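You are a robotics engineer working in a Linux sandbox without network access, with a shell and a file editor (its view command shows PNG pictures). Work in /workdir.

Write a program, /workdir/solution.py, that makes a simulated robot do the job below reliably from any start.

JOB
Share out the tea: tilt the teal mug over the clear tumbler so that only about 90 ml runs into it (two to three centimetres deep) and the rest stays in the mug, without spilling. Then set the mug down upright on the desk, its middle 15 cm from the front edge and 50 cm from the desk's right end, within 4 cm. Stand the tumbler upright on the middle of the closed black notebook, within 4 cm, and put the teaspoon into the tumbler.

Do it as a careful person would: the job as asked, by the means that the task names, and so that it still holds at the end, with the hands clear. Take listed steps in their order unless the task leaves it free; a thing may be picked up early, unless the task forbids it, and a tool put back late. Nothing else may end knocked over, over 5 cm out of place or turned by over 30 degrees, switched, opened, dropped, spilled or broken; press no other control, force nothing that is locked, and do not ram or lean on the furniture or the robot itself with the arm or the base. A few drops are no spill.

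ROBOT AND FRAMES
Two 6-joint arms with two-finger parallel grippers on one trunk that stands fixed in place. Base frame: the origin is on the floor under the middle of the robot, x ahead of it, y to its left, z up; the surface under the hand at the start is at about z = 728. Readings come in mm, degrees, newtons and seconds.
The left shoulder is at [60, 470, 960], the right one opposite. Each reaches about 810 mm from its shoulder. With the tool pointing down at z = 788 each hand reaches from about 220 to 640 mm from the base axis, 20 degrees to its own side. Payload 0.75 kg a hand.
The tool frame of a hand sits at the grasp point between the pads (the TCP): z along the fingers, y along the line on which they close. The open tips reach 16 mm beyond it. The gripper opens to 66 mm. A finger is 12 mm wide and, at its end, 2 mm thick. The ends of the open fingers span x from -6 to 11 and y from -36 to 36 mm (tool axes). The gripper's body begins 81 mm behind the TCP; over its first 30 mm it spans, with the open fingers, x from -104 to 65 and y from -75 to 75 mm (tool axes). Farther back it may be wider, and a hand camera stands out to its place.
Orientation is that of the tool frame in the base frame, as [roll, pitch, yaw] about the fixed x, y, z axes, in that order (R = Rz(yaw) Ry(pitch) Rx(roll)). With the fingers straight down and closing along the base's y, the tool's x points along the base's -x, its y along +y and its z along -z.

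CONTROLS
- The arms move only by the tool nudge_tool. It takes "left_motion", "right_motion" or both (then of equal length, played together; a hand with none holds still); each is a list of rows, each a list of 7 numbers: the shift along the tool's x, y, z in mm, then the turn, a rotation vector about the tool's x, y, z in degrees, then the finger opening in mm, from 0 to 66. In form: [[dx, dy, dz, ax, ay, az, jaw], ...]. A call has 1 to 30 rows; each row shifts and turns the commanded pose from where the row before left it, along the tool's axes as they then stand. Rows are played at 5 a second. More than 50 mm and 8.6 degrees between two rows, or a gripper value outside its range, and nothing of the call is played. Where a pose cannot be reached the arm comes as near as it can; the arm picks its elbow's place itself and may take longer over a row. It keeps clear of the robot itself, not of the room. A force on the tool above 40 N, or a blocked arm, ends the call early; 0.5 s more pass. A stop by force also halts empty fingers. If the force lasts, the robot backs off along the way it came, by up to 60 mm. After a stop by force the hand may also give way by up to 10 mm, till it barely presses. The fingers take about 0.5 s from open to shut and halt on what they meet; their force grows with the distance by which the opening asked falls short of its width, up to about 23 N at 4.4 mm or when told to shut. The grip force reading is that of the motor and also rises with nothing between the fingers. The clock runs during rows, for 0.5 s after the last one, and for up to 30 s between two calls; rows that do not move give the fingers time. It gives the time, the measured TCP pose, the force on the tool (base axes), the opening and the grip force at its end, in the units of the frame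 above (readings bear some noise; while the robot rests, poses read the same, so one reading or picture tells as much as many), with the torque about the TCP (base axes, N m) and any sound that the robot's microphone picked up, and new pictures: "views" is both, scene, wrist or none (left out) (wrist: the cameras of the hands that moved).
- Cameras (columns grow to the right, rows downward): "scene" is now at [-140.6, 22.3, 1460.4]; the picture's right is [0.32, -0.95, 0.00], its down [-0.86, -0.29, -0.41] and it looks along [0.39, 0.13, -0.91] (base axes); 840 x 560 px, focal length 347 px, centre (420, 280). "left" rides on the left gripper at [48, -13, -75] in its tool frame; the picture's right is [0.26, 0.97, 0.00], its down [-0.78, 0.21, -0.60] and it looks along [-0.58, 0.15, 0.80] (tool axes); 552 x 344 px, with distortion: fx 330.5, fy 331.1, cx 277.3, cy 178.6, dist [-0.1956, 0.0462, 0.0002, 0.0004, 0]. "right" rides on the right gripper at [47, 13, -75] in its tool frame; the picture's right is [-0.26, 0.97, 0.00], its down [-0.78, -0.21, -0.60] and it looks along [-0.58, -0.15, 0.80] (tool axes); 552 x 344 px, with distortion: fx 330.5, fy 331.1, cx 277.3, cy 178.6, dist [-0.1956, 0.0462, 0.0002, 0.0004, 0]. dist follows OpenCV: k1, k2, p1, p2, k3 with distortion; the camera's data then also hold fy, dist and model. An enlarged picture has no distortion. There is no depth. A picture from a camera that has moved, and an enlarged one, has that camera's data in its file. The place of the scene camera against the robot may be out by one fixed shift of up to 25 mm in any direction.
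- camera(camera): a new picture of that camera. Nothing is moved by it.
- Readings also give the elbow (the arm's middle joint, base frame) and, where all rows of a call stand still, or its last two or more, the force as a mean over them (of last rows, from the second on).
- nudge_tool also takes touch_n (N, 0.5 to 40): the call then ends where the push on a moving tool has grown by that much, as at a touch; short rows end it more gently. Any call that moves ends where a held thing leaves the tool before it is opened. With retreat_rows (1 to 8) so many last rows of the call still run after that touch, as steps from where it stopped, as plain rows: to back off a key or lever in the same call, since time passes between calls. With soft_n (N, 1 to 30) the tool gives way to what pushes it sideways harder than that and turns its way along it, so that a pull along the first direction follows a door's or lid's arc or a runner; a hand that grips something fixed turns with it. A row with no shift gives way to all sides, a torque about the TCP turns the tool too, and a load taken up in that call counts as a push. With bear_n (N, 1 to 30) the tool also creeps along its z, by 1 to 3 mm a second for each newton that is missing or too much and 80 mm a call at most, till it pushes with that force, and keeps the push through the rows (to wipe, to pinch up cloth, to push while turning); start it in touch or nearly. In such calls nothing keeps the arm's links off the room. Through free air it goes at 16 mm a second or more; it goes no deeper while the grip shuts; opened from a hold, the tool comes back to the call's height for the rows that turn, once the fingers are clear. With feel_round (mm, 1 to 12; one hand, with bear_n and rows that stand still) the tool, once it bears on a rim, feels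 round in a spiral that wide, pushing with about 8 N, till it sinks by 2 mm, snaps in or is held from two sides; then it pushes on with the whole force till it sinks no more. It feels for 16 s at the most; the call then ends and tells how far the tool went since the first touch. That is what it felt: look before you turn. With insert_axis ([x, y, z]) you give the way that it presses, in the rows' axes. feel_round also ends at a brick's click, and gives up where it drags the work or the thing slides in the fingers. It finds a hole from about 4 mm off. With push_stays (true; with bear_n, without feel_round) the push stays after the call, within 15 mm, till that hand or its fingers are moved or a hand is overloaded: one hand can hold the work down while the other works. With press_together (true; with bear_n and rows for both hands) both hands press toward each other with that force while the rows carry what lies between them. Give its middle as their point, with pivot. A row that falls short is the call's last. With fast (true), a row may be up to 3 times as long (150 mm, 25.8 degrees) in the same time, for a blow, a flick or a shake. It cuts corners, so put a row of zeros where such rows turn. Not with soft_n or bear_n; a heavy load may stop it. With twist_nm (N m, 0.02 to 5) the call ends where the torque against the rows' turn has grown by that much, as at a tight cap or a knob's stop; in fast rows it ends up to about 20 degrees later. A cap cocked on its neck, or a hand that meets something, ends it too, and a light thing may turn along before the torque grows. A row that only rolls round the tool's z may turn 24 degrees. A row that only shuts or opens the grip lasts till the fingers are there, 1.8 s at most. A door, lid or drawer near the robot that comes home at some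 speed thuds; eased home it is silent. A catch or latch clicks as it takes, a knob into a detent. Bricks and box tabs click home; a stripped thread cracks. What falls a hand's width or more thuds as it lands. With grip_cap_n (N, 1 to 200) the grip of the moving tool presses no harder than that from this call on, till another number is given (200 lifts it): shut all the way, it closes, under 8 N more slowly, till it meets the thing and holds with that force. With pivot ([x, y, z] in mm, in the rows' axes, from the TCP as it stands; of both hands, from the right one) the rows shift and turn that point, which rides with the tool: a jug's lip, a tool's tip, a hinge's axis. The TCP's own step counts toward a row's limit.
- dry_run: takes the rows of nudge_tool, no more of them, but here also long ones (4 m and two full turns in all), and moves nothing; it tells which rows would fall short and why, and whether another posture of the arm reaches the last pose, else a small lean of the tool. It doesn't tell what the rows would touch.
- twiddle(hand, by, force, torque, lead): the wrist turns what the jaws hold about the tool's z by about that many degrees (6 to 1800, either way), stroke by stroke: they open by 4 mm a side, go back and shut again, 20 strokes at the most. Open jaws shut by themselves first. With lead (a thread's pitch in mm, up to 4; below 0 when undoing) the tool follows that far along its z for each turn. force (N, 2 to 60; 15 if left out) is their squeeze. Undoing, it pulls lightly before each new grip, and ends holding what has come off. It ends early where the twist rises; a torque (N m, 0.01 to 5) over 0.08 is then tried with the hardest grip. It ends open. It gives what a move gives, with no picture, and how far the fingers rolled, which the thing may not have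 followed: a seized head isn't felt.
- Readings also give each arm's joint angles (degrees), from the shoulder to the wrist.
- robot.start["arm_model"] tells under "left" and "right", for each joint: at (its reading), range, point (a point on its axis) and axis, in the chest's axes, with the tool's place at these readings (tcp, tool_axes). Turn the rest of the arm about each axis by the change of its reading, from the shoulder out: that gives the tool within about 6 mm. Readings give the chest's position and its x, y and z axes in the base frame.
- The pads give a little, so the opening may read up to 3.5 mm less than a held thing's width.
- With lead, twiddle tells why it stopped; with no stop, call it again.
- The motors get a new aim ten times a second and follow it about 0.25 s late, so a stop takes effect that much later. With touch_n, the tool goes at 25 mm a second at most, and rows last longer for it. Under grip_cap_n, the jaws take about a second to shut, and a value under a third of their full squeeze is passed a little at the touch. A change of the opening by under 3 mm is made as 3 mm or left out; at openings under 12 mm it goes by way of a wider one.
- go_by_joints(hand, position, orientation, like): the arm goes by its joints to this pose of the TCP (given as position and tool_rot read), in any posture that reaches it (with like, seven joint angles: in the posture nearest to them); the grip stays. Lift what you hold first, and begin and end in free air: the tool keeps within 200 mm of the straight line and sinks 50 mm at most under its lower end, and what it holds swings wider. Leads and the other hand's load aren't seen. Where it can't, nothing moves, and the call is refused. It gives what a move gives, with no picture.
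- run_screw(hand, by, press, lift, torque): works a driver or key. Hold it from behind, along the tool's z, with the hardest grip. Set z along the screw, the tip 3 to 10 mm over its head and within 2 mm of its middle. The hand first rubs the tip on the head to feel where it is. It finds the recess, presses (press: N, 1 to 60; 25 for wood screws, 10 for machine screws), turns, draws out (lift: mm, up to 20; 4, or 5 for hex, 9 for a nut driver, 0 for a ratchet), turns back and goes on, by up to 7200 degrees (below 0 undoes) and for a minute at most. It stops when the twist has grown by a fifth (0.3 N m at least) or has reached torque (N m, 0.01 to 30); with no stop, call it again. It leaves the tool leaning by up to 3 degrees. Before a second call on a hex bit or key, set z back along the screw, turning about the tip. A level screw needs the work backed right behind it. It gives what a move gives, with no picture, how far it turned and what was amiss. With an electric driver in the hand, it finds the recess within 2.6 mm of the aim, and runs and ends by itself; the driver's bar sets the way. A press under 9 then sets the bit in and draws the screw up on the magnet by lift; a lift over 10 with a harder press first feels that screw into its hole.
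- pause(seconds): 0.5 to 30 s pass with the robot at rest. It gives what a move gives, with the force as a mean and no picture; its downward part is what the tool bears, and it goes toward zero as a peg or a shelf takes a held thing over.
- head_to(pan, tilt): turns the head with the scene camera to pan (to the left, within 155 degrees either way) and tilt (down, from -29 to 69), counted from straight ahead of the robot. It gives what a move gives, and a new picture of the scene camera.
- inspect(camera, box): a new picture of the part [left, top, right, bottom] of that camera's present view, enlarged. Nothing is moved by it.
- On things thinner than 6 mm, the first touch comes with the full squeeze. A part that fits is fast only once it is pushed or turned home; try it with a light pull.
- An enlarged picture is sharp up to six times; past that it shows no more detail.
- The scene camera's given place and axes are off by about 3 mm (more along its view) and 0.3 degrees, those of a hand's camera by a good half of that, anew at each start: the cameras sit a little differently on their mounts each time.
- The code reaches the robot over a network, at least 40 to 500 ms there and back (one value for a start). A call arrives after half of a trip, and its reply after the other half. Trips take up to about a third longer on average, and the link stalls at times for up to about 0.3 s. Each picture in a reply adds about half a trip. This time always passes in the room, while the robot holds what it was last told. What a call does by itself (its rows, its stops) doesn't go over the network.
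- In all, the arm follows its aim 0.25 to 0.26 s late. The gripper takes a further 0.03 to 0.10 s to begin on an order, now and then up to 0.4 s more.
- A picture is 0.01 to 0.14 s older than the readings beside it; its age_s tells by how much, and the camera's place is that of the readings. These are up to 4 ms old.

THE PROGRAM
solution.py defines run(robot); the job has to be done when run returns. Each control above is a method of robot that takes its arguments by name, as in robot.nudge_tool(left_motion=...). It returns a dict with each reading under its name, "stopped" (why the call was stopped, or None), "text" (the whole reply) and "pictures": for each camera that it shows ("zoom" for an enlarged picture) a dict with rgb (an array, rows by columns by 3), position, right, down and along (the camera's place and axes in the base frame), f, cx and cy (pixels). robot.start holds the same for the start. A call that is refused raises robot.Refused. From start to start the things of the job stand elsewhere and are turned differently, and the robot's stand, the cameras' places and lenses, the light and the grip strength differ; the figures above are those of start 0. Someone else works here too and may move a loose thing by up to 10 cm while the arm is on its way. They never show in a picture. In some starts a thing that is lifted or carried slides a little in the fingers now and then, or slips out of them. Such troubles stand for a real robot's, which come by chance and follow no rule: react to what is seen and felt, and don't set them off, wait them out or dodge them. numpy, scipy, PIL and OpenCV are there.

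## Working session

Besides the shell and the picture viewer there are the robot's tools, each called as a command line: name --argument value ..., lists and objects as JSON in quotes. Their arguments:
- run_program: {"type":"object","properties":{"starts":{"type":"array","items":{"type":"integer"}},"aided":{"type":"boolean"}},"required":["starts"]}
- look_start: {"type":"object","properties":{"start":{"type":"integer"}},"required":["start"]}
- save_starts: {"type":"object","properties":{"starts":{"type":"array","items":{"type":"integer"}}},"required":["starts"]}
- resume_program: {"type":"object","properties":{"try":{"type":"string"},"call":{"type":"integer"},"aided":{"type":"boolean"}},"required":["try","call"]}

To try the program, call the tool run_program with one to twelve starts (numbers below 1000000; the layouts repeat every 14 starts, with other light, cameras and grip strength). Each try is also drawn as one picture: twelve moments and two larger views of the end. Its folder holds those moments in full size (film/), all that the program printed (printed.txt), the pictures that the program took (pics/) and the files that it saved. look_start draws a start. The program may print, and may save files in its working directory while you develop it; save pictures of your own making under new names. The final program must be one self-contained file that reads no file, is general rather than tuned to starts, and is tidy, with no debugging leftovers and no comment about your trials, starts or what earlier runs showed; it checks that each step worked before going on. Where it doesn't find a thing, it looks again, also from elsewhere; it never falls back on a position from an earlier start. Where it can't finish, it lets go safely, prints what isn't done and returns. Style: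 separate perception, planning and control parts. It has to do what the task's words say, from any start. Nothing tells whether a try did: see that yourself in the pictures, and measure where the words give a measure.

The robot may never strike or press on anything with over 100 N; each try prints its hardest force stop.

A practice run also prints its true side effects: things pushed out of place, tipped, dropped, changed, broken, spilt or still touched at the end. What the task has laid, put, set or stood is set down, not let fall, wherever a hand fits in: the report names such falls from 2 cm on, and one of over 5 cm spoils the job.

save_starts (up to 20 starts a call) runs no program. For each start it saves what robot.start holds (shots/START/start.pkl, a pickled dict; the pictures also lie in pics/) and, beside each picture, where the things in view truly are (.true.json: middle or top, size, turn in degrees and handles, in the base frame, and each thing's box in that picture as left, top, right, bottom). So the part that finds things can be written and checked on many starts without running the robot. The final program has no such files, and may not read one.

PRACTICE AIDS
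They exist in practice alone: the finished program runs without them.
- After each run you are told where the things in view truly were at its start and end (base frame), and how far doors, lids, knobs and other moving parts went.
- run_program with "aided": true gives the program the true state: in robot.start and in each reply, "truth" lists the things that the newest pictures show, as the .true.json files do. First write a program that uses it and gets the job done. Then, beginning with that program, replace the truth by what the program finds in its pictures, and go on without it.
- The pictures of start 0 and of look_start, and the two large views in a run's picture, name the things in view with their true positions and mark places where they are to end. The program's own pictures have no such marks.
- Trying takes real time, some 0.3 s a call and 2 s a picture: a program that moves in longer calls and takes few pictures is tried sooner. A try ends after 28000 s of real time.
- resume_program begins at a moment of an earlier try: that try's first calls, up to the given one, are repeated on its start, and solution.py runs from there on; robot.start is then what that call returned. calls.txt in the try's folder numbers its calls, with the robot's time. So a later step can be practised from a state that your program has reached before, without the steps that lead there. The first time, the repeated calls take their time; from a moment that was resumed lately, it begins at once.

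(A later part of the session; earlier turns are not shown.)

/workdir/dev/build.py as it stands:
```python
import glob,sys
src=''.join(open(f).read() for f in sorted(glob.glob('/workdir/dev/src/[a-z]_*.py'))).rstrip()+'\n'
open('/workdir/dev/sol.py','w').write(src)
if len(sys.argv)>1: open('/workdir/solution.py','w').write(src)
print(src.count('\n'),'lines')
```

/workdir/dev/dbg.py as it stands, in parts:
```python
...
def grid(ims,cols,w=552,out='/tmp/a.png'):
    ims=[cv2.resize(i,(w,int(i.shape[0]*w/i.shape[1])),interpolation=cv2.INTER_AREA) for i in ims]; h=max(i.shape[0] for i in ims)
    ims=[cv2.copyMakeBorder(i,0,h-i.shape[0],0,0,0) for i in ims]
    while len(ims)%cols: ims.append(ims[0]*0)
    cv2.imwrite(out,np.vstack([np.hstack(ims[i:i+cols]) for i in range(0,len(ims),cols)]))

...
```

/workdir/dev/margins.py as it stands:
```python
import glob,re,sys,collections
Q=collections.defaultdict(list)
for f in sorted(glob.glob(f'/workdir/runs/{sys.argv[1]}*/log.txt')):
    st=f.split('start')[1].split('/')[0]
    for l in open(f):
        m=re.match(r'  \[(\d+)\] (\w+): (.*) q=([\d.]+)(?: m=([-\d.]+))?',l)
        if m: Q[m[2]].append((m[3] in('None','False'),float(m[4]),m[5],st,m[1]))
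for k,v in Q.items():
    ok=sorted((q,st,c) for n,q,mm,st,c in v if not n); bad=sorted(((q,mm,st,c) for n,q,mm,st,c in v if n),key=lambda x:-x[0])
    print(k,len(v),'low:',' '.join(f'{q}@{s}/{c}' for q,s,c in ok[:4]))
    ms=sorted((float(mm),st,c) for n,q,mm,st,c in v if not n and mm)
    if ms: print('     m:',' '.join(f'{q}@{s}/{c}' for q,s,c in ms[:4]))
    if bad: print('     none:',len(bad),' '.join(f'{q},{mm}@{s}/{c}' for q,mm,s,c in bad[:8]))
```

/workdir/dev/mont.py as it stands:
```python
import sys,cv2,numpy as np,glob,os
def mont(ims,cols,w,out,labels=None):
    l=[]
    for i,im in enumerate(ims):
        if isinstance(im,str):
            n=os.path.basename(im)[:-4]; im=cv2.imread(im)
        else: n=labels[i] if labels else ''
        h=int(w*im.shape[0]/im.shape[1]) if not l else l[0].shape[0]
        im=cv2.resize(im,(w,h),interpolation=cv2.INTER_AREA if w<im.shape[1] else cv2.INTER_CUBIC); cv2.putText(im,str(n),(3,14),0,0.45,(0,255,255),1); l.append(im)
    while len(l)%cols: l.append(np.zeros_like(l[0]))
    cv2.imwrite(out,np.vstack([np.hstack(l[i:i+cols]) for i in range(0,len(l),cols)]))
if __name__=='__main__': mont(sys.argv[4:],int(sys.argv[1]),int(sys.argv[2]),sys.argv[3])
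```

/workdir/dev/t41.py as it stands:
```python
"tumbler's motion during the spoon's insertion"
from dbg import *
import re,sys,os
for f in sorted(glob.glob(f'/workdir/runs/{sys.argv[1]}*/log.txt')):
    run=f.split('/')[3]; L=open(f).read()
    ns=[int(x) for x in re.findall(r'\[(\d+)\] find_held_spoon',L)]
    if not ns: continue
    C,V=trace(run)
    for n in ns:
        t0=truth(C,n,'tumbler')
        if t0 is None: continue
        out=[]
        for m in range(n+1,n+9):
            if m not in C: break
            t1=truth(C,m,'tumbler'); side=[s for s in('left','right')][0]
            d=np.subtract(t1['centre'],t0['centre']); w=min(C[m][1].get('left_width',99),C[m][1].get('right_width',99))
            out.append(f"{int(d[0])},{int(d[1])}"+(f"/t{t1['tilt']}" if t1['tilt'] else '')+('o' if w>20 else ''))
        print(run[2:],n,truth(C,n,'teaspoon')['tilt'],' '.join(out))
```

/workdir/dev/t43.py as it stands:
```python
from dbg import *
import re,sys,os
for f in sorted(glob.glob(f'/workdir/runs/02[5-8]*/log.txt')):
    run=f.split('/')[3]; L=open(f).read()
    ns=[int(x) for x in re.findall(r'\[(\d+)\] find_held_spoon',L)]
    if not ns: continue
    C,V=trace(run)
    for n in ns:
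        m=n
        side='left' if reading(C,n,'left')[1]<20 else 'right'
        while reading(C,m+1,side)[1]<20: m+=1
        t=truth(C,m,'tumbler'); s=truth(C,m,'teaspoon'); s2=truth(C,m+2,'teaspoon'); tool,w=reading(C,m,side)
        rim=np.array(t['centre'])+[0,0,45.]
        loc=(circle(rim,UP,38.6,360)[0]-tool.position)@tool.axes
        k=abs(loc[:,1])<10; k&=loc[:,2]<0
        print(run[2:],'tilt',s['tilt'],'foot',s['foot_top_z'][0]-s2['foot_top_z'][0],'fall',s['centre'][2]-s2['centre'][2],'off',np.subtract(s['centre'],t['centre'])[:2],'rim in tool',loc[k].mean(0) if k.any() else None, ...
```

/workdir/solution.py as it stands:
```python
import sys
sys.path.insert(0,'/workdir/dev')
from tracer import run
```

```bash
cd /workdir/dev; python t41.py 029; sed -i 's/02\[5-8\]/029/' t43.py; python t43.py; python margins.py 029; grep -h "choose teasp\|STOPPED\|MISHAP" ../runs/029*/log.txt; grep -v "^  " ../runs/029_start191/log.txt | cut -c1-170 | tail -14
```

```text
9_start135 169 54 0,0 0,0 0,0o 0,0o 0,0o 0,0o 0,0o 0,0o
9_start149 166 54 0,0 0,0 0,0 0,0 2,2o 2,2o 2,2o 2,2o
9_start191 213 54 0,0 0,0 0,0o 0,0o 0,0o 0,0o 0,0o 0,0o
9_start205 171 55 0,0 0,0 0,0o 0,0o 0,0o 0,0o 0,0o 0,0o
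9_start135 tilt 54 foot 22.0 fall 22.0 off [ -2. -24.] rim in tool [-31.1   2.  -55.2] tumtilt 0
9_start149 tilt 53 foot 16.0 fall 17.0 off [  1. -22.] rim in tool [-27.5   0.9 -65.1] tumtilt 0
9_start191 tilt 54 foot 19.0 fall 18.0 off [  6. -22.] rim in tool [-30.6   0.5 -68.1] tumtilt 0
9_start205 tilt 55 foot 18.0 fall 19.0 off [  0. -22.] rim in tool [-32.6   0.2 -68.3] tumtilt 0
camera_shift 16 low: 0.83@149/8 0.84@149/3 0.84@149/3 0.86@135/3
find_mug 29 low: 0.87@135/12 0.88@135/16 0.88@135/5 0.88@191/12
find_edge 8 low: 0.0@135/12 0.0@135/7 0.0@149/12 0.0@149/7
find_rim 43 low: 0.66@135/73 0.69@191/151 0.69@191/153 0.7@191/70
find_tumbler 25 low: 0.57@191/40 0.62@149/39 0.62@205/39 0.63@135/38
tea_in_mug 4 low: 1.0@135/19 1.0@149/19 1.0@191/19 1.0@205/19
find_gripped_mug 24 low: 0.95@135/29 0.96@135/31 0.96@149/43 0.96@191/29
find_held_mug 16 low: 0.81@149/38 0.82@135/37 0.82@191/36 0.82@205/36
tea_in_tumbler 4 low: 0.93@191/45 1.0@135/43 1.0@149/44 1.0@205/44
find_notebook 26 low: 0.53@191/120 0.54@135/79 0.57@149/78 0.57@205/79
     m: 0.62@205/181 0.64@135/179 0.65@191/120 0.67@191/223
find_tumbler_on 12 low: 0.64@135/180 0.64@205/182 0.68@149/179 0.69@191/224
find_spoon 12 low: 0.74@205/152 0.75@149/150 0.77@135/153 0.78@191/195
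     m: 0.39@149/150 0.4@135/153 0.42@191/195 0.45@205/152
find_held_spoon 4 low: 0.0@135/169 0.0@149/166 0.0@191/213 0.0@205/171
spoon_shows_in 4 low: 0.0@135/181 0.0@149/180 0.0@191/225 0.0@205/183
  choose teaspoon 12 left face 127 lean 25
  choose teaspoon 12 left face 127 lean 25
  choose teaspoon 12 left face 127 lean 25
  choose teaspoon 12 left face 126 lean 25
take_vessel [67] mug[281.0, -229.0, 775.0]/15.0/0 tum[433.0, -158.0, 774.0]/177.0/0 not[483.0, 35.0, 734.0]/38.0/0 tea[639.0, 270.0, 735.0]/128.0/0
stand [81] mug[281.0, -229.0, 775.0]/15.0/0 tum[353.0, -38.0, 831.0]/158.0/4 not[483.0, 35.0, 734.0]/38.0/0 tea[639.0, 270.0, 735.0]/128.0/0
recover [101] mug[281.0, -229.0, 775.0]/15.0/0 tum[358.0, -38.0, 774.0]/158.0/0 not[577.0, 49.0, 734.0]/39.0/0 tea[639.0, 270.0, 735.0]/128.0/0
move_tumbler [108] mug[281.0, -229.0, 775.0]/15.0/0 tum[358.0, -38.0, 774.0]/158.0/0 not[577.0, 49.0, 734.0]/39.0/0 tea[639.0, 270.0, 735.0]/128.0/0
take_vessel [108] mug[281.0, -229.0, 775.0]/15.0/0 tum[358.0, -38.0, 774.0]/158.0/0 not[577.0, 49.0, 734.0]/39.0/0 tea[639.0, 270.0, 735.0]/128.0/0
stand [120] mug[281.0, -229.0, 775.0]/15.0/0 tum[393.0, 0.0, 835.0]/145.0/10 not[577.0, 49.0, 734.0]/39.0/0 tea[639.0, 270.0, 735.0]/128.0/0
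recover [140] mug[281.0, -229.0, 775.0]/15.0/0 tum[408.0, -4.0, 774.0]/137.0/0 not[577.0, 49.0, 734.0]/39.0/0 tea[639.0, 270.0, 735.0]/128.0/0
move_tumbler [147] mug[281.0, -229.0, 775.0]/15.0/0 tum[408.0, -4.0, 774.0]/137.0/0 not[577.0, 49.0, 734.0]/39.0/0 tea[639.0, 270.0, 735.0]/128.0/0
take_vessel [147] mug[281.0, -229.0, 775.0]/15.0/0 tum[408.0, -4.0, 774.0]/137.0/0 not[577.0, 49.0, 734.0]/39.0/0 tea[639.0, 270.0, 735.0]/128.0/0
stand [163] mug[281.0, -229.0, 775.0]/15.0/0 tum[576.0, 59.0, 853.0]/149.0/13 not[577.0, 49.0, 734.0]/39.0/0 tea[639.0, 270.0, 735.0]/128.0/0
recover [182] mug[281.0, -229.0, 775.0]/15.0/0 tum[578.0, 62.0, 787.0]/171.0/0 not[577.0, 49.0, 734.0]/39.0/0 tea[639.0, 270.0, 735.0]/128.0/0
put_spoon [190] mug[281.0, -229.0, 775.0]/15.0/0 tum[578.0, 62.0, 787.0]/171.0/0 not[577.0, 49.0, 734.0]/39.0/0 tea[639.0, 270.0, 735.0]/128.0/0
take_spoon [192] mug[281.0, -229.0, 775.0]/15.0/0 tum[578.0, 62.0, 787.0]/171.0/0 not[577.0, 49.0, 734.0]/39.0/0 tea[639.0, 270.0, 735.0]/128.0/0
recover [217] mug[281.0, -229.0, 775.0]/15.0/0 tum[578.0, 62.0, 787.0]/171.0/0 not[577.0, 49.0, 734.0]/39.0/0 tea[582.0, 50.0, 808.0]/119.0/55
```

```bash
cd /workdir/dev; python build.py x; cd ..; awk 'length>120' solution.py; python - <<'E'
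import ast,collections,re
s=open('/workdir/solution.py').read(); t=ast.parse(s)
words=collections.Counter(re.findall(r'[A-Za-z_]\w*',s))
names=[]
for n in ast.walk(t):
    if isinstance(n,(ast.FunctionDef,ast.ClassDef)): names.append(n.name)
    elif isinstance(n,ast.Name) and isinstance(n.ctx,ast.Store): names.append(n.id)
    elif isinstance(n,ast.alias): names.append(n.asname or n.name)
    elif isinstance(n,ast.arg): names.append(n.arg)
print([n for n in set(names) if words[n]<2])
print([w for w in ('open','truth','pickle','imwrite','start0') if re.search(r'\b'+w+r'\(|\b'+w+r'\b',s)], re.findall(r'.*\bopen\b.*',s))
E
```

```text
1707 lines
['run']
['open'] ['        """Leaves the hands empty, open and out of the way."""']
```

run_program --starts '[308,309,310,311,312,313,314]'

```text
start 308: the program ran to its end; ended at 342 s after 198 calls; force stops 0; side effects: none; picture: runs/030_start308/film.png
truly, at the start (base frame, mm): mug middle [378.0, -285.0, 775.0], turned -93.0 degrees; tumbler middle [289.0, -140.0, 774.0], turned -37.0 degrees; desk front top [335.0, -100.0, 728.0], turned -90.0 degrees; notebook middle [371.0, 76.0, 734.0], turned 149.0 degrees; teaspoon middle [320.0, 323.0, 735.0], turned -180.0 degrees; menu key middle [531.0, 50.0, 736.0], slid to -0.0 (shut 0.0, open 2.0); right ctrl key middle [531.0, 27.0, 736.0], slid to -0.0 (shut 0.0, open 2.0); altgr key middle [530.0, 74.0, 736.0], slid to -0.0 (shut 0.0, open 2.0); left key middle [532.0, 1.0, 736.0], slid to -0.0 (shut 0.0, open 2.0); down key middle [532.0, -16.0, 736.0], slid to -0.0 (shut 0.0, open 2.0); monitor power button middle [671.0, -215.0, 868.0], slid to -0.0 (shut 0.0, open 2.0); slash key middle [549.0, 64.0, 738.0], slid to -0.0 (shut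 0.0, open 2.0); right shift key middle [550.0, 36.0, 738.0], slid to -0.0 (shut 0.0, open 2.0); right key middle [533.0, -34.0, 736.0], slid to -0.0 (shut 0.0, open 2.0); point key middle [549.0, 82.0, 738.0], slid to -0.0 (shut 0.0, open 2.0); comma key middle [549.0, 100.0, 738.0], slid to -0.0 (shut 0.0, open 2.0)
truly, at the end (base frame, mm): mug middle [346.0, -271.0, 775.0], turned 179.0 degrees; tumbler middle [370.0, 76.0, 787.0], turned 157.0 degrees; desk front top [335.0, -100.0, 728.0], turned -90.0 degrees; notebook middle [371.0, 76.0, 734.0], turned 149.0 degrees; teaspoon middle [361.0, 66.0, 808.0], turned 47.0 degrees; microfibre cloth middle [379.0, 694.0, 731.0], its own corners [[213.0, 864.0, 731.0], [211.0, 540.0, 732.0], [534.0, 532.0, 731.0], [536.0, 855.0, 733.0]], 100% lying open; condenser microphone middle [550.0, -530.0, 738.0], turned 87.0 degrees; headphone volume knob middle [668.0, -490.0, 849.0], turned to 0.0 degrees (shut 0.0, open 270.0); wireless mouse middle [595.0, -338.0, 752.0], turned -104.0 degrees; main volume knob middle [673.0, -461.0, 842.0], turned to 45.0 degrees (shut 0.0, open 270.0); mouse pad middle [580.0, -346.0, 729.0], turned -98.0 degrees; right mouse button middle [620.0, -360.0, 762.0], slid to -0.0 (shut 0.0, open 1.0); headphone plug middle [678.0, -492.0, 822.0], turned -100.0 degrees; monitor mix knob middle [686.0, -392.0, 848.0], turned to 135.0 degrees (shut 0.0, open 270.0)
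truly, parts that move: menu key slides from 0 (shut) to 2 (open) mm: -0 at the start, -0 to -0 on the way, -0 at the end; right ctrl key slides from 0 (shut) to 2 (open) mm: -0 at the start, -0 to -0 on the way, -0 at the end; altgr key slides from 0 (shut) to 2 (open) mm: -0 at the start, -0 to -0 on the way, -0 at the end; left key slides from 0 (shut) to 2 (open) mm: -0 at the start, -0 to -0 on the way, -0 at the end; down key slides from 0 (shut) to 2 (open) mm: -0 at the start, -0 to -0 on the way, -0 at the end; monitor power button slides from 0 (shut) to 2 (open) mm: -0 at the start, -0 to -0 on the way, -0 at the end; slash key slides from 0 (shut) to 2 (open) mm: -0 at the start, -0 to -0 on the way, -0 at the end; right shift key slides from 0 (shut) to 2 (open) mm: -0 at the start, -0 to -0 on the way, -0 at the end
The tumbler holds 55 ml.
The tumbler holds 88 ml.
The job is done.

start 309: the program ran to its end; ended at 945 s after 357 calls; force stops 0; side effects: none; picture: runs/030_start309/film.png
truly, at the start (base frame, mm): mug middle [431.0, -298.0, 775.0], turned 80.0 degrees; tumbler middle [395.0, -136.0, 774.0], turned 73.0 degrees; desk front top [385.0, -150.0, 728.0], turned -90.0 degrees; notebook middle [344.0, 60.0, 734.0], turned -81.0 degrees; teaspoon middle [392.0, 299.0, 735.0], turned -111.0 degrees; monitor power button middle [721.0, -265.0, 868.0], slid to -0.0 (shut 0.0, open 2.0); input two release tab middle [743.0, -402.0, 857.0], turned to -0.0 degrees (shut 0.0, open 30.0); memory card middle [546.0, -218.0, 729.0], turned -78.0 degrees; input two gain knob middle [739.0, -423.0, 849.0], turned to 0.0 degrees (shut 0.0, open 270.0); input one gain knob middle [746.0, -381.0, 849.0], turned to 0.0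 degrees (shut 0.0, open 270.0); monitor mix knob middle [736.0, -442.0, 848.0], turned to 135.0 degrees (shut 0.0, open 270.0); wireless mouse middle [645.0, -388.0, 752.0], turned -104.0 degrees; right mouse button middle [669.0, -410.0, 762.0], slid to -0.0 (shut 0.0, open 1.0); left mouse button middle [677.0, -380.0, 762.0], slid to -0.0 (shut 0.0, open 1.0); mouse pad middle [630.0, -396.0, 729.0], turned -98.0 degrees; main volume knob middle [723.0, -511.0, 842.0], turned to 45.0 degrees (shut 0.0, open 270.0)
truly, at the end (base frame, mm): mug middle [396.0, -325.0, 775.0], turned -174.0 degrees; tumbler middle [353.0, 62.0, 787.0], turned -61.0 degrees; desk front top [385.0, -150.0, 728.0], turned -90.0 degrees; notebook middle [344.0, 60.0, 734.0], turned -81.0 degrees; teaspoon middle [339.0, 58.0, 807.0], turned 24.0 degrees; microfibre cloth middle [429.0, 644.0, 731.0], its own corners [[264.0, 814.0, 731.0], [261.0, 490.0, 732.0], [585.0, 482.0, 731.0], [587.0, 805.0, 733.0]], 100% lying open
truly, parts that move: monitor power button slides from 0 (shut) to 2 (open) mm: -0 at the start, -0 to -0 on the way, -0 at the end; input two release tab turns from 0 (shut) to 30 (open) degrees: -0 at the start, -0 to -0 on the way, -0 at the end; input two gain knob turns from 0 (shut) to 270 (open) degrees: 0 at the start, 0 to 0 on the way, 0 at the end; input one gain knob turns from 0 (shut) to 270 (open) degrees: 0 at the start, 0 to 0 on the way, 0 at the end; monitor mix knob turns from 0 (shut) to 270 (open) degrees: 135 at the start, 135 to 135 on the way, 135 at the end; right mouse button slides from 0 (shut) to 1 (open) mm: -0 at the start, -0 to -0 on the way, -0 at the end; left mouse button slides from 0 (shut) to 1 (open) mm: -0 at the start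, -0 to -0 on the way, -0 at the end; main volume knob turns from 0 (shut) to 270 (open) degrees: 45 at the start, 45 to 45 on the way, 45 at the end
The tumbler holds 79 ml.
While putting the teaspoon into the tumbler: the left arm was stopped in row 7 (left hand): the held thing left the tool.
While putting the teaspoon into the tumbler: the left arm was stopped in row 22 (left hand): the held thing left the tool.
While putting the teaspoon into the tumbler: the left arm was stopped in row 7 (left hand): the held thing left the tool.
While putting the teaspoon into the tumbler: the teaspoon is not where it was.
While putting the teaspoon into the tumbler: the teaspoon is not where it was.
While putting the teaspoon into the tumbler: the teaspoon is not where it was.
While putting the teaspoon into the tumbler: the teaspoon is not where it was.
While putting the teaspoon into the tumbler: the teaspoon is not where it was.
While putting the teaspoon into the tumbler: the teaspoon is not where it was.
While putting the teaspoon into the tumbler: the teaspoon is not where it was.
While putting the teaspoon into the tumbler: the teaspoon is not where it was.
While putting the teaspoon into the tumbler: the teaspoon is not where it was.
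While putting the teaspoon into the tumbler: the teaspoon is not where it was.
While putting the teaspoon into the tumbler: the teaspoon is not where it was.
While putting the teaspoon into the tumbler: the teaspoon is not where it was.
While putting the teaspoon into the tumbler: the teaspoon is not where it was.
Not done: putting the teaspoon into the tumbler

start 310: the program ran to its end; ended at 301 s after 151 calls; force stops 0; side effects: none; picture: runs/030_start310/film.png
truly, at the start (base frame, mm): mug middle [302.0, -214.0, 775.0], turned 112.0 degrees; tumbler middle [307.0, -40.0, 774.0], turned 133.0 degrees; desk front top [335.0, -100.0, 728.0], turned -90.0 degrees; notebook middle [383.0, 137.0, 734.0], turned -100.0 degrees; teaspoon middle [364.0, 315.0, 735.0], turned 103.0 degrees; space bar middle [529.0, 143.0, 736.0], slid to -0.0 (shut 0.0, open 2.0); altgr key middle [530.0, 73.0, 736.0], slid to -0.0 (shut 0.0, open 2.0); menu key middle [531.0, 50.0, 736.0], slid to -0.0 (shut 0.0, open 2.0); m key middle [548.0, 117.0, 738.0], slid to -0.0 (shut 0.0, open 2.0); n key middle [548.0, 135.0, 738.0], slid to -0.0 (shut 0.0, open 2.0); comma key middle [549.0, 99.0, 738.0], slid to -0.0 (shut 0.0, open 2.0); b key middle [547.0, 152.0, 738.0], slid to -0.0 (shut 0.0, open 2.0); alt key middle [528.0, 213.0, 736.0], slid to -0.0 (shut 0.0, open 2.0); point key middle [549.0, 82.0, 738.0], slid to -0.0 (shut 0.0, open 2.0); v key middle [547.0, 170.0, 738.0], slid to -0.0 (shut 0.0, open 2.0); right ctrl key middle [531.0, 27.0, 736.0], slid to -0.0 (shut 0.0, open 2.0)
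truly, at the end (base frame, mm): mug middle [351.0, -277.0, 775.0], turned -161.0 degrees; tumbler middle [374.0, 137.0, 787.0], turned 133.0 degrees; desk front top [335.0, -100.0, 728.0], turned -90.0 degrees; notebook middle [383.0, 137.0, 734.0], turned -100.0 degrees; teaspoon middle [368.0, 125.0, 808.0], turned 53.0 degrees; microfibre cloth middle [379.0, 694.0, 731.0], its own corners [[214.0, 864.0, 731.0], [212.0, 540.0, 732.0], [535.0, 532.0, 731.0], [537.0, 855.0, 733.0]], 100% lying open; condenser microphone middle [550.0, -530.0, 738.0], turned 87.0 degrees; headphone volume knob middle [668.0, -490.0, 849.0], turned to 0.0 degrees (shut 0.0, open 270.0); main volume knob middle [673.0, -461.0, 842.0], turned to 45.0 degrees (shut 0.0, open 270.0); wireless mouse middle [595.0, -338.0, 752.0], turned -104.0 degrees; mouse pad middle [580.0, -346.0, 729.0], turned -98.0 degrees; right mouse button middle [619.0, -360.0, 762.0], slid to -0.0 (shut 0.0, open 1.0); headphone plug middle [678.0, -492.0, 822.0], turned -100.0 degrees; monitor mix knob middle [686.0, -392.0, 848.0], turned to 135.0 degrees (shut 0.0, open 270.0)
truly, parts that move: space bar slides from 0 (shut) to 2 (open) mm: -0 at the start, -0 to -0 on the way, -0 at the end; altgr key slides from 0 (shut) to 2 (open) mm: -0 at the start, -0 to -0 on the way, -0 at the end; menu key slides from 0 (shut) to 2 (open) mm: -0 at the start, -0 to -0 on the way, -0 at the end; m key slides from 0 (shut) to 2 (open) mm: -0 at the start, -0 to -0 on the way, -0 at the end; n key slides from 0 (shut) to 2 (open) mm: -0 at the start, -0 to -0 on the way, -0 at the end; comma key slides from 0 (shut) to 2 (open) mm: -0 at the start, -0 to -0 on the way, -0 at the end; b key slides from 0 (shut)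 to 2 (open) mm: -0 at the start, -0 to -0 on the way, -0 at the end; alt key slides from 0 (shut) to 2 (open) mm: -0 at the start, -0 to -0 on the way, -0 at the end
The tumbler holds 61 ml.
The tumbler holds 90 ml.
The job is done.

start 311: the program ran to its end; ended at 451 s after 262 calls; force stops 0; side effects: none; picture: runs/030_start311/film.png
truly, at the start (base frame, mm): mug middle [407.0, -176.0, 775.0], turned 176.0 degrees; tumbler middle [445.0, -37.0, 774.0], turned 7.0 degrees; desk front top [385.0, -100.0, 728.0], turned -90.0 degrees; notebook middle [378.0, 135.0, 734.0], turned 93.0 degrees; teaspoon middle [452.0, 296.0, 735.0], turned -56.0 degrees; memory card middle [546.0, -168.0, 729.0], turned -78.0 degrees; altgr key middle [580.0, 74.0, 736.0], slid to -0.0 (shut 0.0, open 2.0); menu key middle [581.0, 50.0, 736.0], slid to -0.0 (shut 0.0, open 2.0); right ctrl key middle [581.0, 27.0, 736.0], slid to -0.0 (shut 0.0, open 2.0); space bar middle [579.0, 143.0, 736.0], slid to -0.0 (shut 0.0, open 2.0); keypad point key middle [584.0, -92.0, 736.0], slid to -0.0 (shut 0.0, open 2.0); enter key middle [584.0, -109.0, 736.0], slid to -0.0 (shut 0.0, open 2.0); keypad zero key middle [583.0, -65.0, 736.0], slid to -0.0 (shut 0.0, open 2.0)
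truly, at the end (base frame, mm): mug middle [414.0, -263.0, 775.0], turned 40.0 degrees; tumbler middle [372.0, 128.0, 787.0], turned -1.0 degrees; desk front top [385.0, -100.0, 728.0], turned -90.0 degrees; notebook middle [378.0, 135.0, 734.0], turned 93.0 degrees; teaspoon middle [363.0, 119.0, 808.0], turned 51.0 degrees; microfibre cloth middle [429.0, 694.0, 731.0], its own corners [[263.0, 864.0, 731.0], [261.0, 540.0, 732.0], [584.0, 532.0, 731.0], [586.0, 855.0, 733.0]], 100% lying open; condenser microphone middle [600.0, -530.0, 738.0], turned 87.0 degrees
truly, parts that move: altgr key slides from 0 (shut) to 2 (open) mm: -0 at the start, -0 to -0 on the way, -0 at the end; menu key slides from 0 (shut) to 2 (open) mm: -0 at the start, -0 to -0 on the way, -0 at the end; right ctrl key slides from 0 (shut) to 2 (open) mm: -0 at the start, -0 to -0 on the way, -0 at the end; space bar slides from 0 (shut) to 2 (open) mm: -0 at the start, -0 to -0 on the way, -0 at the end; keypad point key slides from 0 (shut) to 2 (open) mm: -0 at the start, -0 to -0 on the way, -0 at the end; enter key slides from 0 (shut) to 2 (open) mm: -0 at the start, -0 to -0 on the way, -0 at the end; keypad zero key slides from 0 (shut) to 2 (open) mm: -0 at the start, -0 to -0 on the way, -0 at the end; right speaker power switch turns from -11 (shut) to 11 (open) degrees: -11 at the start, -11 to -11 on the way, -11 at the end
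The tumbler holds 87 ml.
While standing the tumbler on the notebook: the left arm was stopped in row 4 (left hand): the held thing left the tool.
While standing the tumbler on the notebook: the tumbler is not to be found.
While standing the tumbler on the notebook: the tumbler is not to be found.
The job is done.

start 312: the program ran to its end; ended at 350 s after 175 calls; force stops 0; side effects: none; picture: runs/030_start312/film.png
truly, at the start (base frame, mm): mug middle [366.0, -262.0, 775.0], turned -95.0 degrees; tumbler middle [286.0, -134.0, 774.0], turned 113.0 degrees; desk front top [335.0, -100.0, 728.0], turned -90.0 degrees; notebook middle [387.0, 112.0, 734.0], turned -180.0 degrees; teaspoon middle [308.0, 350.0, 735.0], turned -27.0 degrees; input two release tab middle [693.0, -352.0, 857.0], turned to -0.0 degrees (shut 0.0, open 30.0); input two gain knob middle [689.0, -373.0, 849.0], turned to 0.0 degrees (shut 0.0, open 270.0); monitor mix knob middle [686.0, -392.0, 848.0], turned to 135.0 degrees (shut 0.0, open 270.0); input one gain knob middle [696.0, -330.0, 849.0], turned to 0.0 degrees (shut 0.0, open 270.0); input one release tab middle [701.0, -310.0, 857.0], turned to -0.0 degrees (shut 0.0, open 30.0); main volume knob middle [673.0, -461.0, 842.0], turned to 45.0 degrees (shut 0.0, open 270.0); menu key middle [531.0, 50.0, 736.0], slid to -0.0 (shut 0.0, open 2.0); right ctrl key middle [531.0, 27.0, 736.0], slid to -0.0 (shut 0.0, open 2.0); altgr key middle [530.0, 74.0, 736.0], slid to -0.0 (shut 0.0, open 2.0); headphone volume knob middle [668.0, -490.0, 849.0], turned to 0.0 degrees (shut 0.0, open 270.0); left key middle [532.0, 1.0, 736.0], slid to -0.0 (shut 0.0, open 2.0)
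truly, at the end (base frame, mm): mug middle [352.0, -265.0, 775.0], turned 157.0 degrees; tumbler middle [389.0, 111.0, 787.0], turned 118.0 degrees; desk front top [335.0, -100.0, 728.0], turned -90.0 degrees; notebook middle [387.0, 112.0, 734.0], turned -180.0 degrees; teaspoon middle [379.0, 103.0, 808.0], turned 45.0 degrees; microfibre cloth middle [379.0, 694.0, 731.0], its own corners [[213.0, 864.0, 731.0], [211.0, 540.0, 732.0], [534.0, 532.0, 731.0], [536.0, 855.0, 733.0]], 100% lying open; condenser microphone middle [550.0, -530.0, 738.0], turned 87.0 degrees; headphone volume knob middle [668.0, -490.0, 849.0], turned to 0.0 degrees (shut 0.0, open 270.0); main volume knob middle [673.0, -461.0, 842.0], turned to 45.0 degrees (shut 0.0, open 270.0); wireless mouse middle [595.0, -338.0, 752.0], turned -104.0 degrees; mouse pad middle [580.0, -346.0, 729.0], turned -98.0 degrees; floppy disk middle [595.0, 605.0, 730.0], turned -84.0 degrees; right mouse button middle [620.0, -360.0, 762.0], slid to -0.0 (shut 0.0, open 1.0); headphone plug middle [678.0, -492.0, 822.0], turned -100.0 degrees
truly, parts that move: input two release tab turns from 0 (shut) to 30 (open) degrees: -0 at the start, -0 to -0 on the way, -0 at the end; input two gain knob turns from 0 (shut) to 270 (open) degrees: 0 at the start, 0 to 0 on the way, 0 at the end; monitor mix knob turns from 0 (shut) to 270 (open) degrees: 135 at the start, 135 to 135 on the way, 135 at the end; input one gain knob turns from 0 (shut) to 270 (open) degrees: 0 at the start, 0 to 0 on the way, 0 at the end; input one release tab turns from 0 (shut) to 30 (open) degrees: -0 at the start, -0 to -0 on the way, -0 at the end; main volume knob turns from 0 (shut) to 270 (open) degrees: 45 at the start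, 45 to 45 on the way, 45 at the end; menu key slides from 0 (shut) to 2 (open) mm: -0 at the start, -0 to -0 on the way, -0 at the end; right ctrl key slides from 0 (shut) to 2 (open) mm: -0 at the start, -0 to -0 on the way, -0 at the end
The tumbler holds 92 ml.
The job is done.

start 313: the program ran to its end; ended at 308 s after 171 calls; force stops 1, the hardest at 40 N; side effects: none; picture: runs/030_start313/film.png
truly, at the start (base frame, mm): mug middle [446.0, -212.0, 775.0], turned 86.0 degrees; tumbler middle [338.0, -93.0, 774.0], turned -162.0 degrees; desk front top [385.0, -100.0, 728.0], turned -90.0 degrees; notebook middle [360.0, 96.0, 734.0], turned -82.0 degrees; teaspoon middle [289.0, 328.0, 735.0], turned -66.0 degrees; altgr key middle [580.0, 73.0, 736.0], slid to -0.0 (shut 0.0, open 2.0); space bar middle [579.0, 143.0, 736.0], slid to -0.0 (shut 0.0, open 2.0); menu key middle [581.0, 50.0, 736.0], slid to -0.0 (shut 0.0, open 2.0); right ctrl key middle [581.0, 27.0, 736.0], slid to -0.0 (shut 0.0, open 2.0); comma key middle [599.0, 99.0, 738.0], slid to -0.0 (shut 0.0, open 2.0); m key middle [598.0, 117.0, 738.0], slid to -0.0 (shut 0.0, open 2.0); point key middle [599.0, 82.0, 738.0], slid to -0.0 (shut 0.0, open 2.0); n key middle [598.0, 135.0, 738.0], slid to -0.0 (shut 0.0, open 2.0); slash key middle [599.0, 64.0, 738.0], slid to -0.0 (shut 0.0, open 2.0); b key middle [597.0, 152.0, 738.0], slid to -0.0 (shut 0.0, open 2.0); alt key middle [578.0, 212.0, 736.0], slid to -0.0 (shut 0.0, open 2.0)
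truly, at the end (base frame, mm): mug middle [392.0, -272.0, 775.0], turned -162.0 degrees; tumbler middle [351.0, 104.0, 787.0], turned -156.0 degrees; desk front top [385.0, -100.0, 728.0], turned -90.0 degrees; notebook middle [360.0, 96.0, 734.0], turned -82.0 degrees; teaspoon middle [335.0, 101.0, 809.0], turned 47.0 degrees; microfibre cloth middle [429.0, 694.0, 731.0], its own corners [[264.0, 864.0, 731.0], [262.0, 540.0, 732.0], [585.0, 532.0, 731.0], [587.0, 855.0, 733.0]], 100% lying open; condenser microphone middle [600.0, -530.0, 738.0], turned 87.0 degrees
truly, parts that move: altgr key slides from 0 (shut) to 2 (open) mm: -0 at the start, -0 to -0 on the way, -0 at the end; space bar slides from 0 (shut) to 2 (open) mm: -0 at the start, -0 to -0 on the way, -0 at the end; menu key slides from 0 (shut) to 2 (open) mm: -0 at the start, -0 to -0 on the way, -0 at the end; right ctrl key slides from 0 (shut) to 2 (open) mm: -0 at the start, -0 to -0 on the way, -0 at the end; comma key slides from 0 (shut) to 2 (open) mm: -0 at the start, -0 to -0 on the way, -0 at the end; m key slides from 0 (shut) to 2 (open) mm: -0 at the start, -0 to -0 on the way, -0 at the end; point key slides from 0 (shut) to 2 (open) mm: -0 at the start, -0 to -0 on the way, -0 at the end; n key slides from 0 (shut) to 2 (open) mm: -0 at the start, -0 to -0 on the way, -0 at the end
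The tumbler holds 91 ml.
While putting the teaspoon into the tumbler: the left arm was stopped in row 2 (left hand): the force on the tool passed its limit at 40 N (the readings are from after the stop).
The job is done.

start 314: the program ran to its end; ended at 356 s after 164 calls; force stops 0; side effects: none; picture: runs/030_start314/film.png
truly, at the start (base frame, mm): mug middle [345.0, -184.0, 775.0], turned 23.0 degrees; tumbler middle [331.0, -39.0, 774.0], turned 104.0 degrees; desk front top [335.0, -150.0, 728.0], turned -90.0 degrees; notebook middle [392.0, 122.0, 734.0], turned 92.0 degrees; teaspoon middle [297.0, 301.0, 735.0], turned -107.0 degrees; space bar middle [529.0, 93.0, 736.0], slid to -0.0 (shut 0.0, open 2.0); alt key middle [528.0, 163.0, 736.0], slid to -0.0 (shut 0.0, open 2.0); opt key middle [527.0, 185.0, 736.0], slid to -0.0 (shut 0.0, open 2.0); v key middle [547.0, 120.0, 738.0], slid to -0.0 (shut 0.0, open 2.0); b key middle [547.0, 102.0, 738.0], slid to -0.0 (shut 0.0, open 2.0); c key middle [547.0, 137.0, 738.0], slid to -0.0 (shut 0.0, open 2.0); n key middle [548.0, 85.0, 738.0], slid to -0.0 (shut 0.0, open 2.0); x key middle [546.0, 155.0, 738.0], slid to -0.0 (shut 0.0, open 2.0); ctrl key middle [527.0, 208.0, 736.0], slid to -0.0 (shut 0.0, open 2.0); altgr key middle [530.0, 23.0, 736.0], slid to -0.0 (shut 0.0, open 2.0); m key middle [548.0, 67.0, 738.0], slid to -0.0 (shut 0.0, open 2.0)
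truly, at the end (base frame, mm): mug middle [347.0, -323.0, 775.0], turned 179.0 degrees; tumbler middle [396.0, 120.0, 787.0], turned 120.0 degrees; desk front top [335.0, -150.0, 728.0], turned -90.0 degrees; notebook middle [392.0, 122.0, 734.0], turned 92.0 degrees; teaspoon middle [390.0, 108.0, 808.0], turned 79.0 degrees; microfibre cloth middle [379.0, 644.0, 731.0], its own corners [[214.0, 814.0, 731.0], [211.0, 490.0, 732.0], [535.0, 482.0, 731.0], [537.0, 805.0, 733.0]], 100% lying open; wireless mouse middle [595.0, -388.0, 752.0], turned -104.0 degrees; condenser microphone middle [550.0, -580.0, 738.0], turned 87.0 degrees; memory card middle [496.0, -218.0, 729.0], turned -78.0 degrees; mouse pad middle [580.0, -396.0, 729.0], turned -98.0 degrees; right mouse button middle [619.0, -410.0, 762.0], slid to -0.0 (shut 0.0, open 1.0); headphone volume knob middle [668.0, -540.0, 849.0], turned to 0.0 degrees (shut 0.0, open 270.0); main volume knob middle [673.0, -511.0, 842.0], turned to 45.0 degrees (shut 0.0, open 270.0); monitor mix knob middle [686.0, -442.0, 848.0], turned to 135.0 degrees (shut 0.0, open 270.0); floppy disk middle [595.0, 555.0, 730.0], turned -84.0 degrees; left mouse button middle [627.0, -380.0, 762.0], slid to -0.0 (shut 0.0, open 1.0)
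truly, parts that move: space bar slides from 0 (shut) to 2 (open) mm: -0 at the start, -0 to -0 on the way, -0 at the end; alt key slides from 0 (shut) to 2 (open) mm: -0 at the start, -0 to -0 on the way, -0 at the end; opt key slides from 0 (shut) to 2 (open) mm: -0 at the start, -0 to -0 on the way, -0 at the end; v key slides from 0 (shut) to 2 (open) mm: -0 at the start, -0 to -0 on the way, -0 at the end; b key slides from 0 (shut) to 2 (open) mm: -0 at the start, -0 to -0 on the way, -0 at the end; c key slides from 0 (shut) to 2 (open) mm: -0 at the start, -0 to -0 on the way, -0 at the end; n key slides from 0 (shut) to 2 (open) mm: -0 at the start, -0 to -0 on the way, -0 at the end; x key slides from 0 (shut) to 2 (open) mm: -0 at the start, -0 to -0 on the way, -0 at the end
While sharing the tea: the right arm was stopped in row 13 (right hand): the held thing left the tool.
The tumbler holds 81 ml.
The job is done.
```

View /workdir/runs/030_start309/film.png

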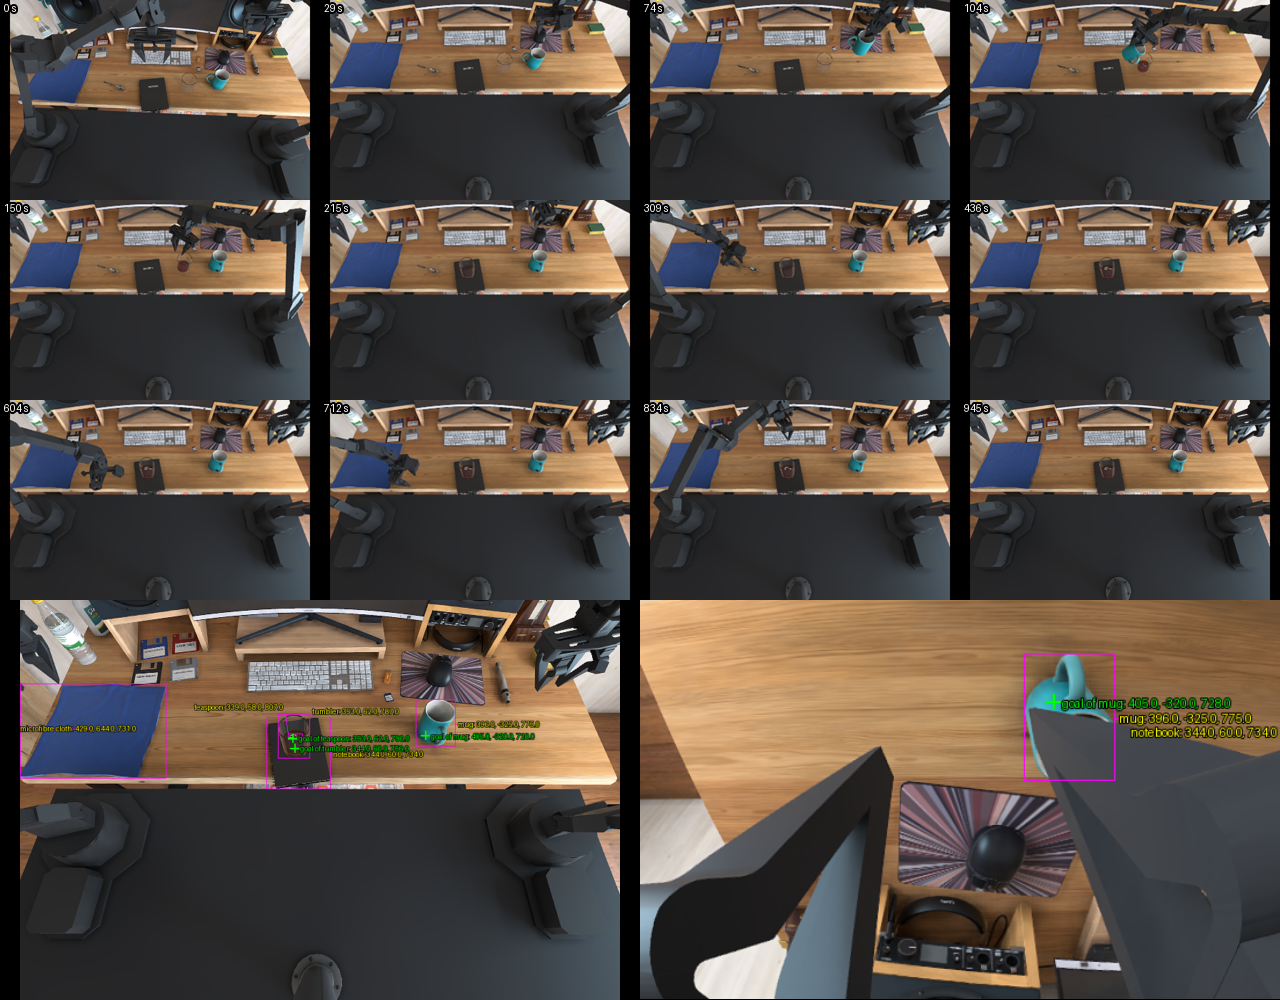

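```bash
cd /workdir/runs; ls 030_start309 030_start309/pics | head -30; ls 030_start309/pics | wc -l; sed -n 100,260p 030_start309/calls.txt | awk '{printf "%s:%s:%s ", $1,$2,substr($4,1,3)}'; echo; cat 030_start309/pics/$(ls 030_start309/pics | grep json | sed -n 5p)
```

```text
030_start309:
calls.txt
film
film.png
pics
printed.txt
solution.py

030_start309/pics:
000_left.json
000_left.png
000_right.json
000_right.png
000_scene.json
000_scene.png
004_scene.json
004_scene.png
005_zoom.json
005_zoom.png
006_zoom.json
006_zoom.png
007_zoom.json
007_zoom.png
008_scene.json
008_scene.png
009_scene.json
009_scene.png
014_right.json
014_right.png
015_zoom.json
338
100:204.2:nud 101:207.1:nud 102:208.8:nud 103:214.9:nud 104:220.9:nud 105:221.2:ins 106:221.8:ins 107:222.3:ins 108:223.1:ins 109:226.0:ins 110:232.0:ins 111:237.7:nud 112:242.1:nud 113:242.4:cam 114:245.2:nud 115:245.6:cam 116:247.8:nud 117:249.1:nud 118:250.5:nud 119:251.7:nud 120:252.9:nud 121:254.2:nud 122:255.4:nud 123:256.8:nud 124:258.5:nud 125:261.2:nud 126:262.6:nud 127:266.0:nud 128:270.7:nud 129:275.4:nud 130:275.7:ins 131:276.2:ins 132:276.9:ins 133:277.8:ins 134:280.9:ins 135:286.7:ins 136:292.6:nud 137:297.1:nud 138:297.6:cam 139:300.4:nud 140:300.7:cam 141:302.7:nud 142:304.0:nud 143:305.2:nud 144:306.5:nud 145:307.7:nud 146:308.9:nud 147:310.2:nud 148:311.5:nud 149:313.2:nud 150:316.7:nud 151:322.5:nud 152:323.9:nud 153:328.8:nud 154:329.1:ins 155:329.6:ins 156:330.3:ins 157:331.2:ins 158:338.3:nud 159:338.7:cam 160:342.1:nud 161:349.7:ins 162:355.4:nud 163:355.8:cam 164:358.9:nud 165:359.3:cam 166:361.3:nud 167:362.5:nud 168:363.8:nud 169:365.0:nud 170:366.3:nud 171:367.5:nud 172:368.8:nud 173:370.5:nud 174:374.0:nud 175:378.6:nud 176:383.2:nud 177:383.6:ins 178:386.8:ins 179:389.6:nud 180:391.1:nud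 181:396.7:nud 182:397.1:ins 183:397.6:ins 184:398.3:ins 185:399.1:ins 186:401.9:ins 187:407.8:ins 188:412.8:nud 189:416.9:nud 190:417.2:cam 191:422.4:nud 192:426.5:nud 193:430.5:nud 194:430.8:ins 195:431.4:ins 196:432.0:ins 197:432.9:ins 198:436.0:ins 199:441.8:ins 200:447.2:nud 201:451.4:nud 202:451.7:cam 203:457.2:nud 204:461.5:nud 205:465.8:nud 206:466.1:ins 207:466.6:ins 208:467.2:ins 209:468.0:ins 210:470.7:ins 211:473.0:ins 212:477.7:nud 213:482.0:nud 214:482.3:cam 215:487.4:nud 216:491.7:nud 217:496.0:nud 218:496.4:ins 219:496.9:ins 220:497.6:ins 221:498.4:ins 222:504.2:nud 223:504.6:cam 224:508.1:nud 225:513.8:ins 226:519.2:nud 227:523.9:nud 228:524.2:cam 229:529.7:nud 230:534.1:nud 231:538.5:nud 232:539.0:ins 233:539.5:ins 234:540.1:ins 235:540.8:ins 236:543.6:ins 237:549.2:ins 238:554.4:nud 239:558.6:nud 240:559.0:cam 241:564.4:nud 242:568.6:nud 243:572.9:nud 244:573.3:ins 245:573.8:ins 246:574.5:ins 247:575.2:ins 248:577.8:ins 249:583.3:ins 250:589.0:ins 251:594.8:ins 252:599.8:nud 253:603.9:nud 254:604.2:cam 255:609.3:nud 256:616.0:nud 257:616.3:ins 258:616.9:ins 259:617.5:ins 260:618.5:ins 
{"position": [-137.4, 0.1, 1460.1], "right": [0.0011, -1.0, 0.0], "down": [-0.9136, -0.001, -0.4066], "along": [0.4066, 0.0005, -0.9136], "f": 1074.7, "cx": 220.0, "cy": 505.0, "age_s": 0.017}
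```

```bash
cd /workdir/dev; ls ../runs/030_start309/pics | grep png | sed -n 40,95p | tr '\n' ' '; cat > show.py <<'E'
import sys
from dbg import *
run=sys.argv[1]; cols=int(sys.argv[2]); w=int(sys.argv[3])
ims=[]
for n in sys.argv[4:]:
    f=glob.glob(f'/workdir/runs/{run}/pics/{int(n):03d}_*.png')[0]; im=cv2.imread(f)
    im=cv2.resize(im,(w,int(im.shape[0]*w/im.shape[1])),interpolation=cv2.INTER_AREA); cv2.putText(im,n,(4,18),0,0.6,(0,255,255),2); ims.append(im)
grid(ims,cols,w=w)
E
sed -n 1,12p ../runs/030_start309/calls.txt
```

```text
103_zoom.png 130_zoom.png 131_zoom.png 132_zoom.png 133_zoom.png 134_zoom.png 135_zoom.png 139_left.png 142_left.png 159_zoom.png 160_zoom.png 161_zoom.png 162_zoom.png 163_zoom.png 164_zoom.png 168_left.png 170_left.png 186_zoom.png 187_zoom.png 188_zoom.png 189_zoom.png 191_left.png 193_zoom.png 196_left.png 198_left.png 211_zoom.png 212_zoom.png 217_zoom.png 218_zoom.png 219_zoom.png 220_zoom.png 221_zoom.png 222_zoom.png 226_left.png 230_zoom.png 231_zoom.png 232_zoom.png 233_zoom.png 234_zoom.png 236_zoom.png 239_left.png 244_zoom.png 245_zoom.png 246_zoom.png 247_zoom.png 248_zoom.png 249_zoom.png 252_left.png 257_zoom.png 258_zoom.png 259_zoom.png 260_zoom.png 262_left.png 264_zoom.png 268_left.png 272_zoom.png 1 6.4 s nudge_tool
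2 9.0 s nudge_tool
3 10.4 s head_to
4 11.0 s inspect
5 11.6 s inspect
6 12.2 s inspect
7 14.3 s head_to
8 17.4 s head_to
9 23.5 s nudge_tool
10 29.5 s nudge_tool
11 29.8 s camera
12 30.5 s inspect
```

```bash
cd /workdir/dev; python show.py 030_start309 4 460 139 142 168 170 196 198 211 212 134 163 193 221
```

```text
(no output)
```

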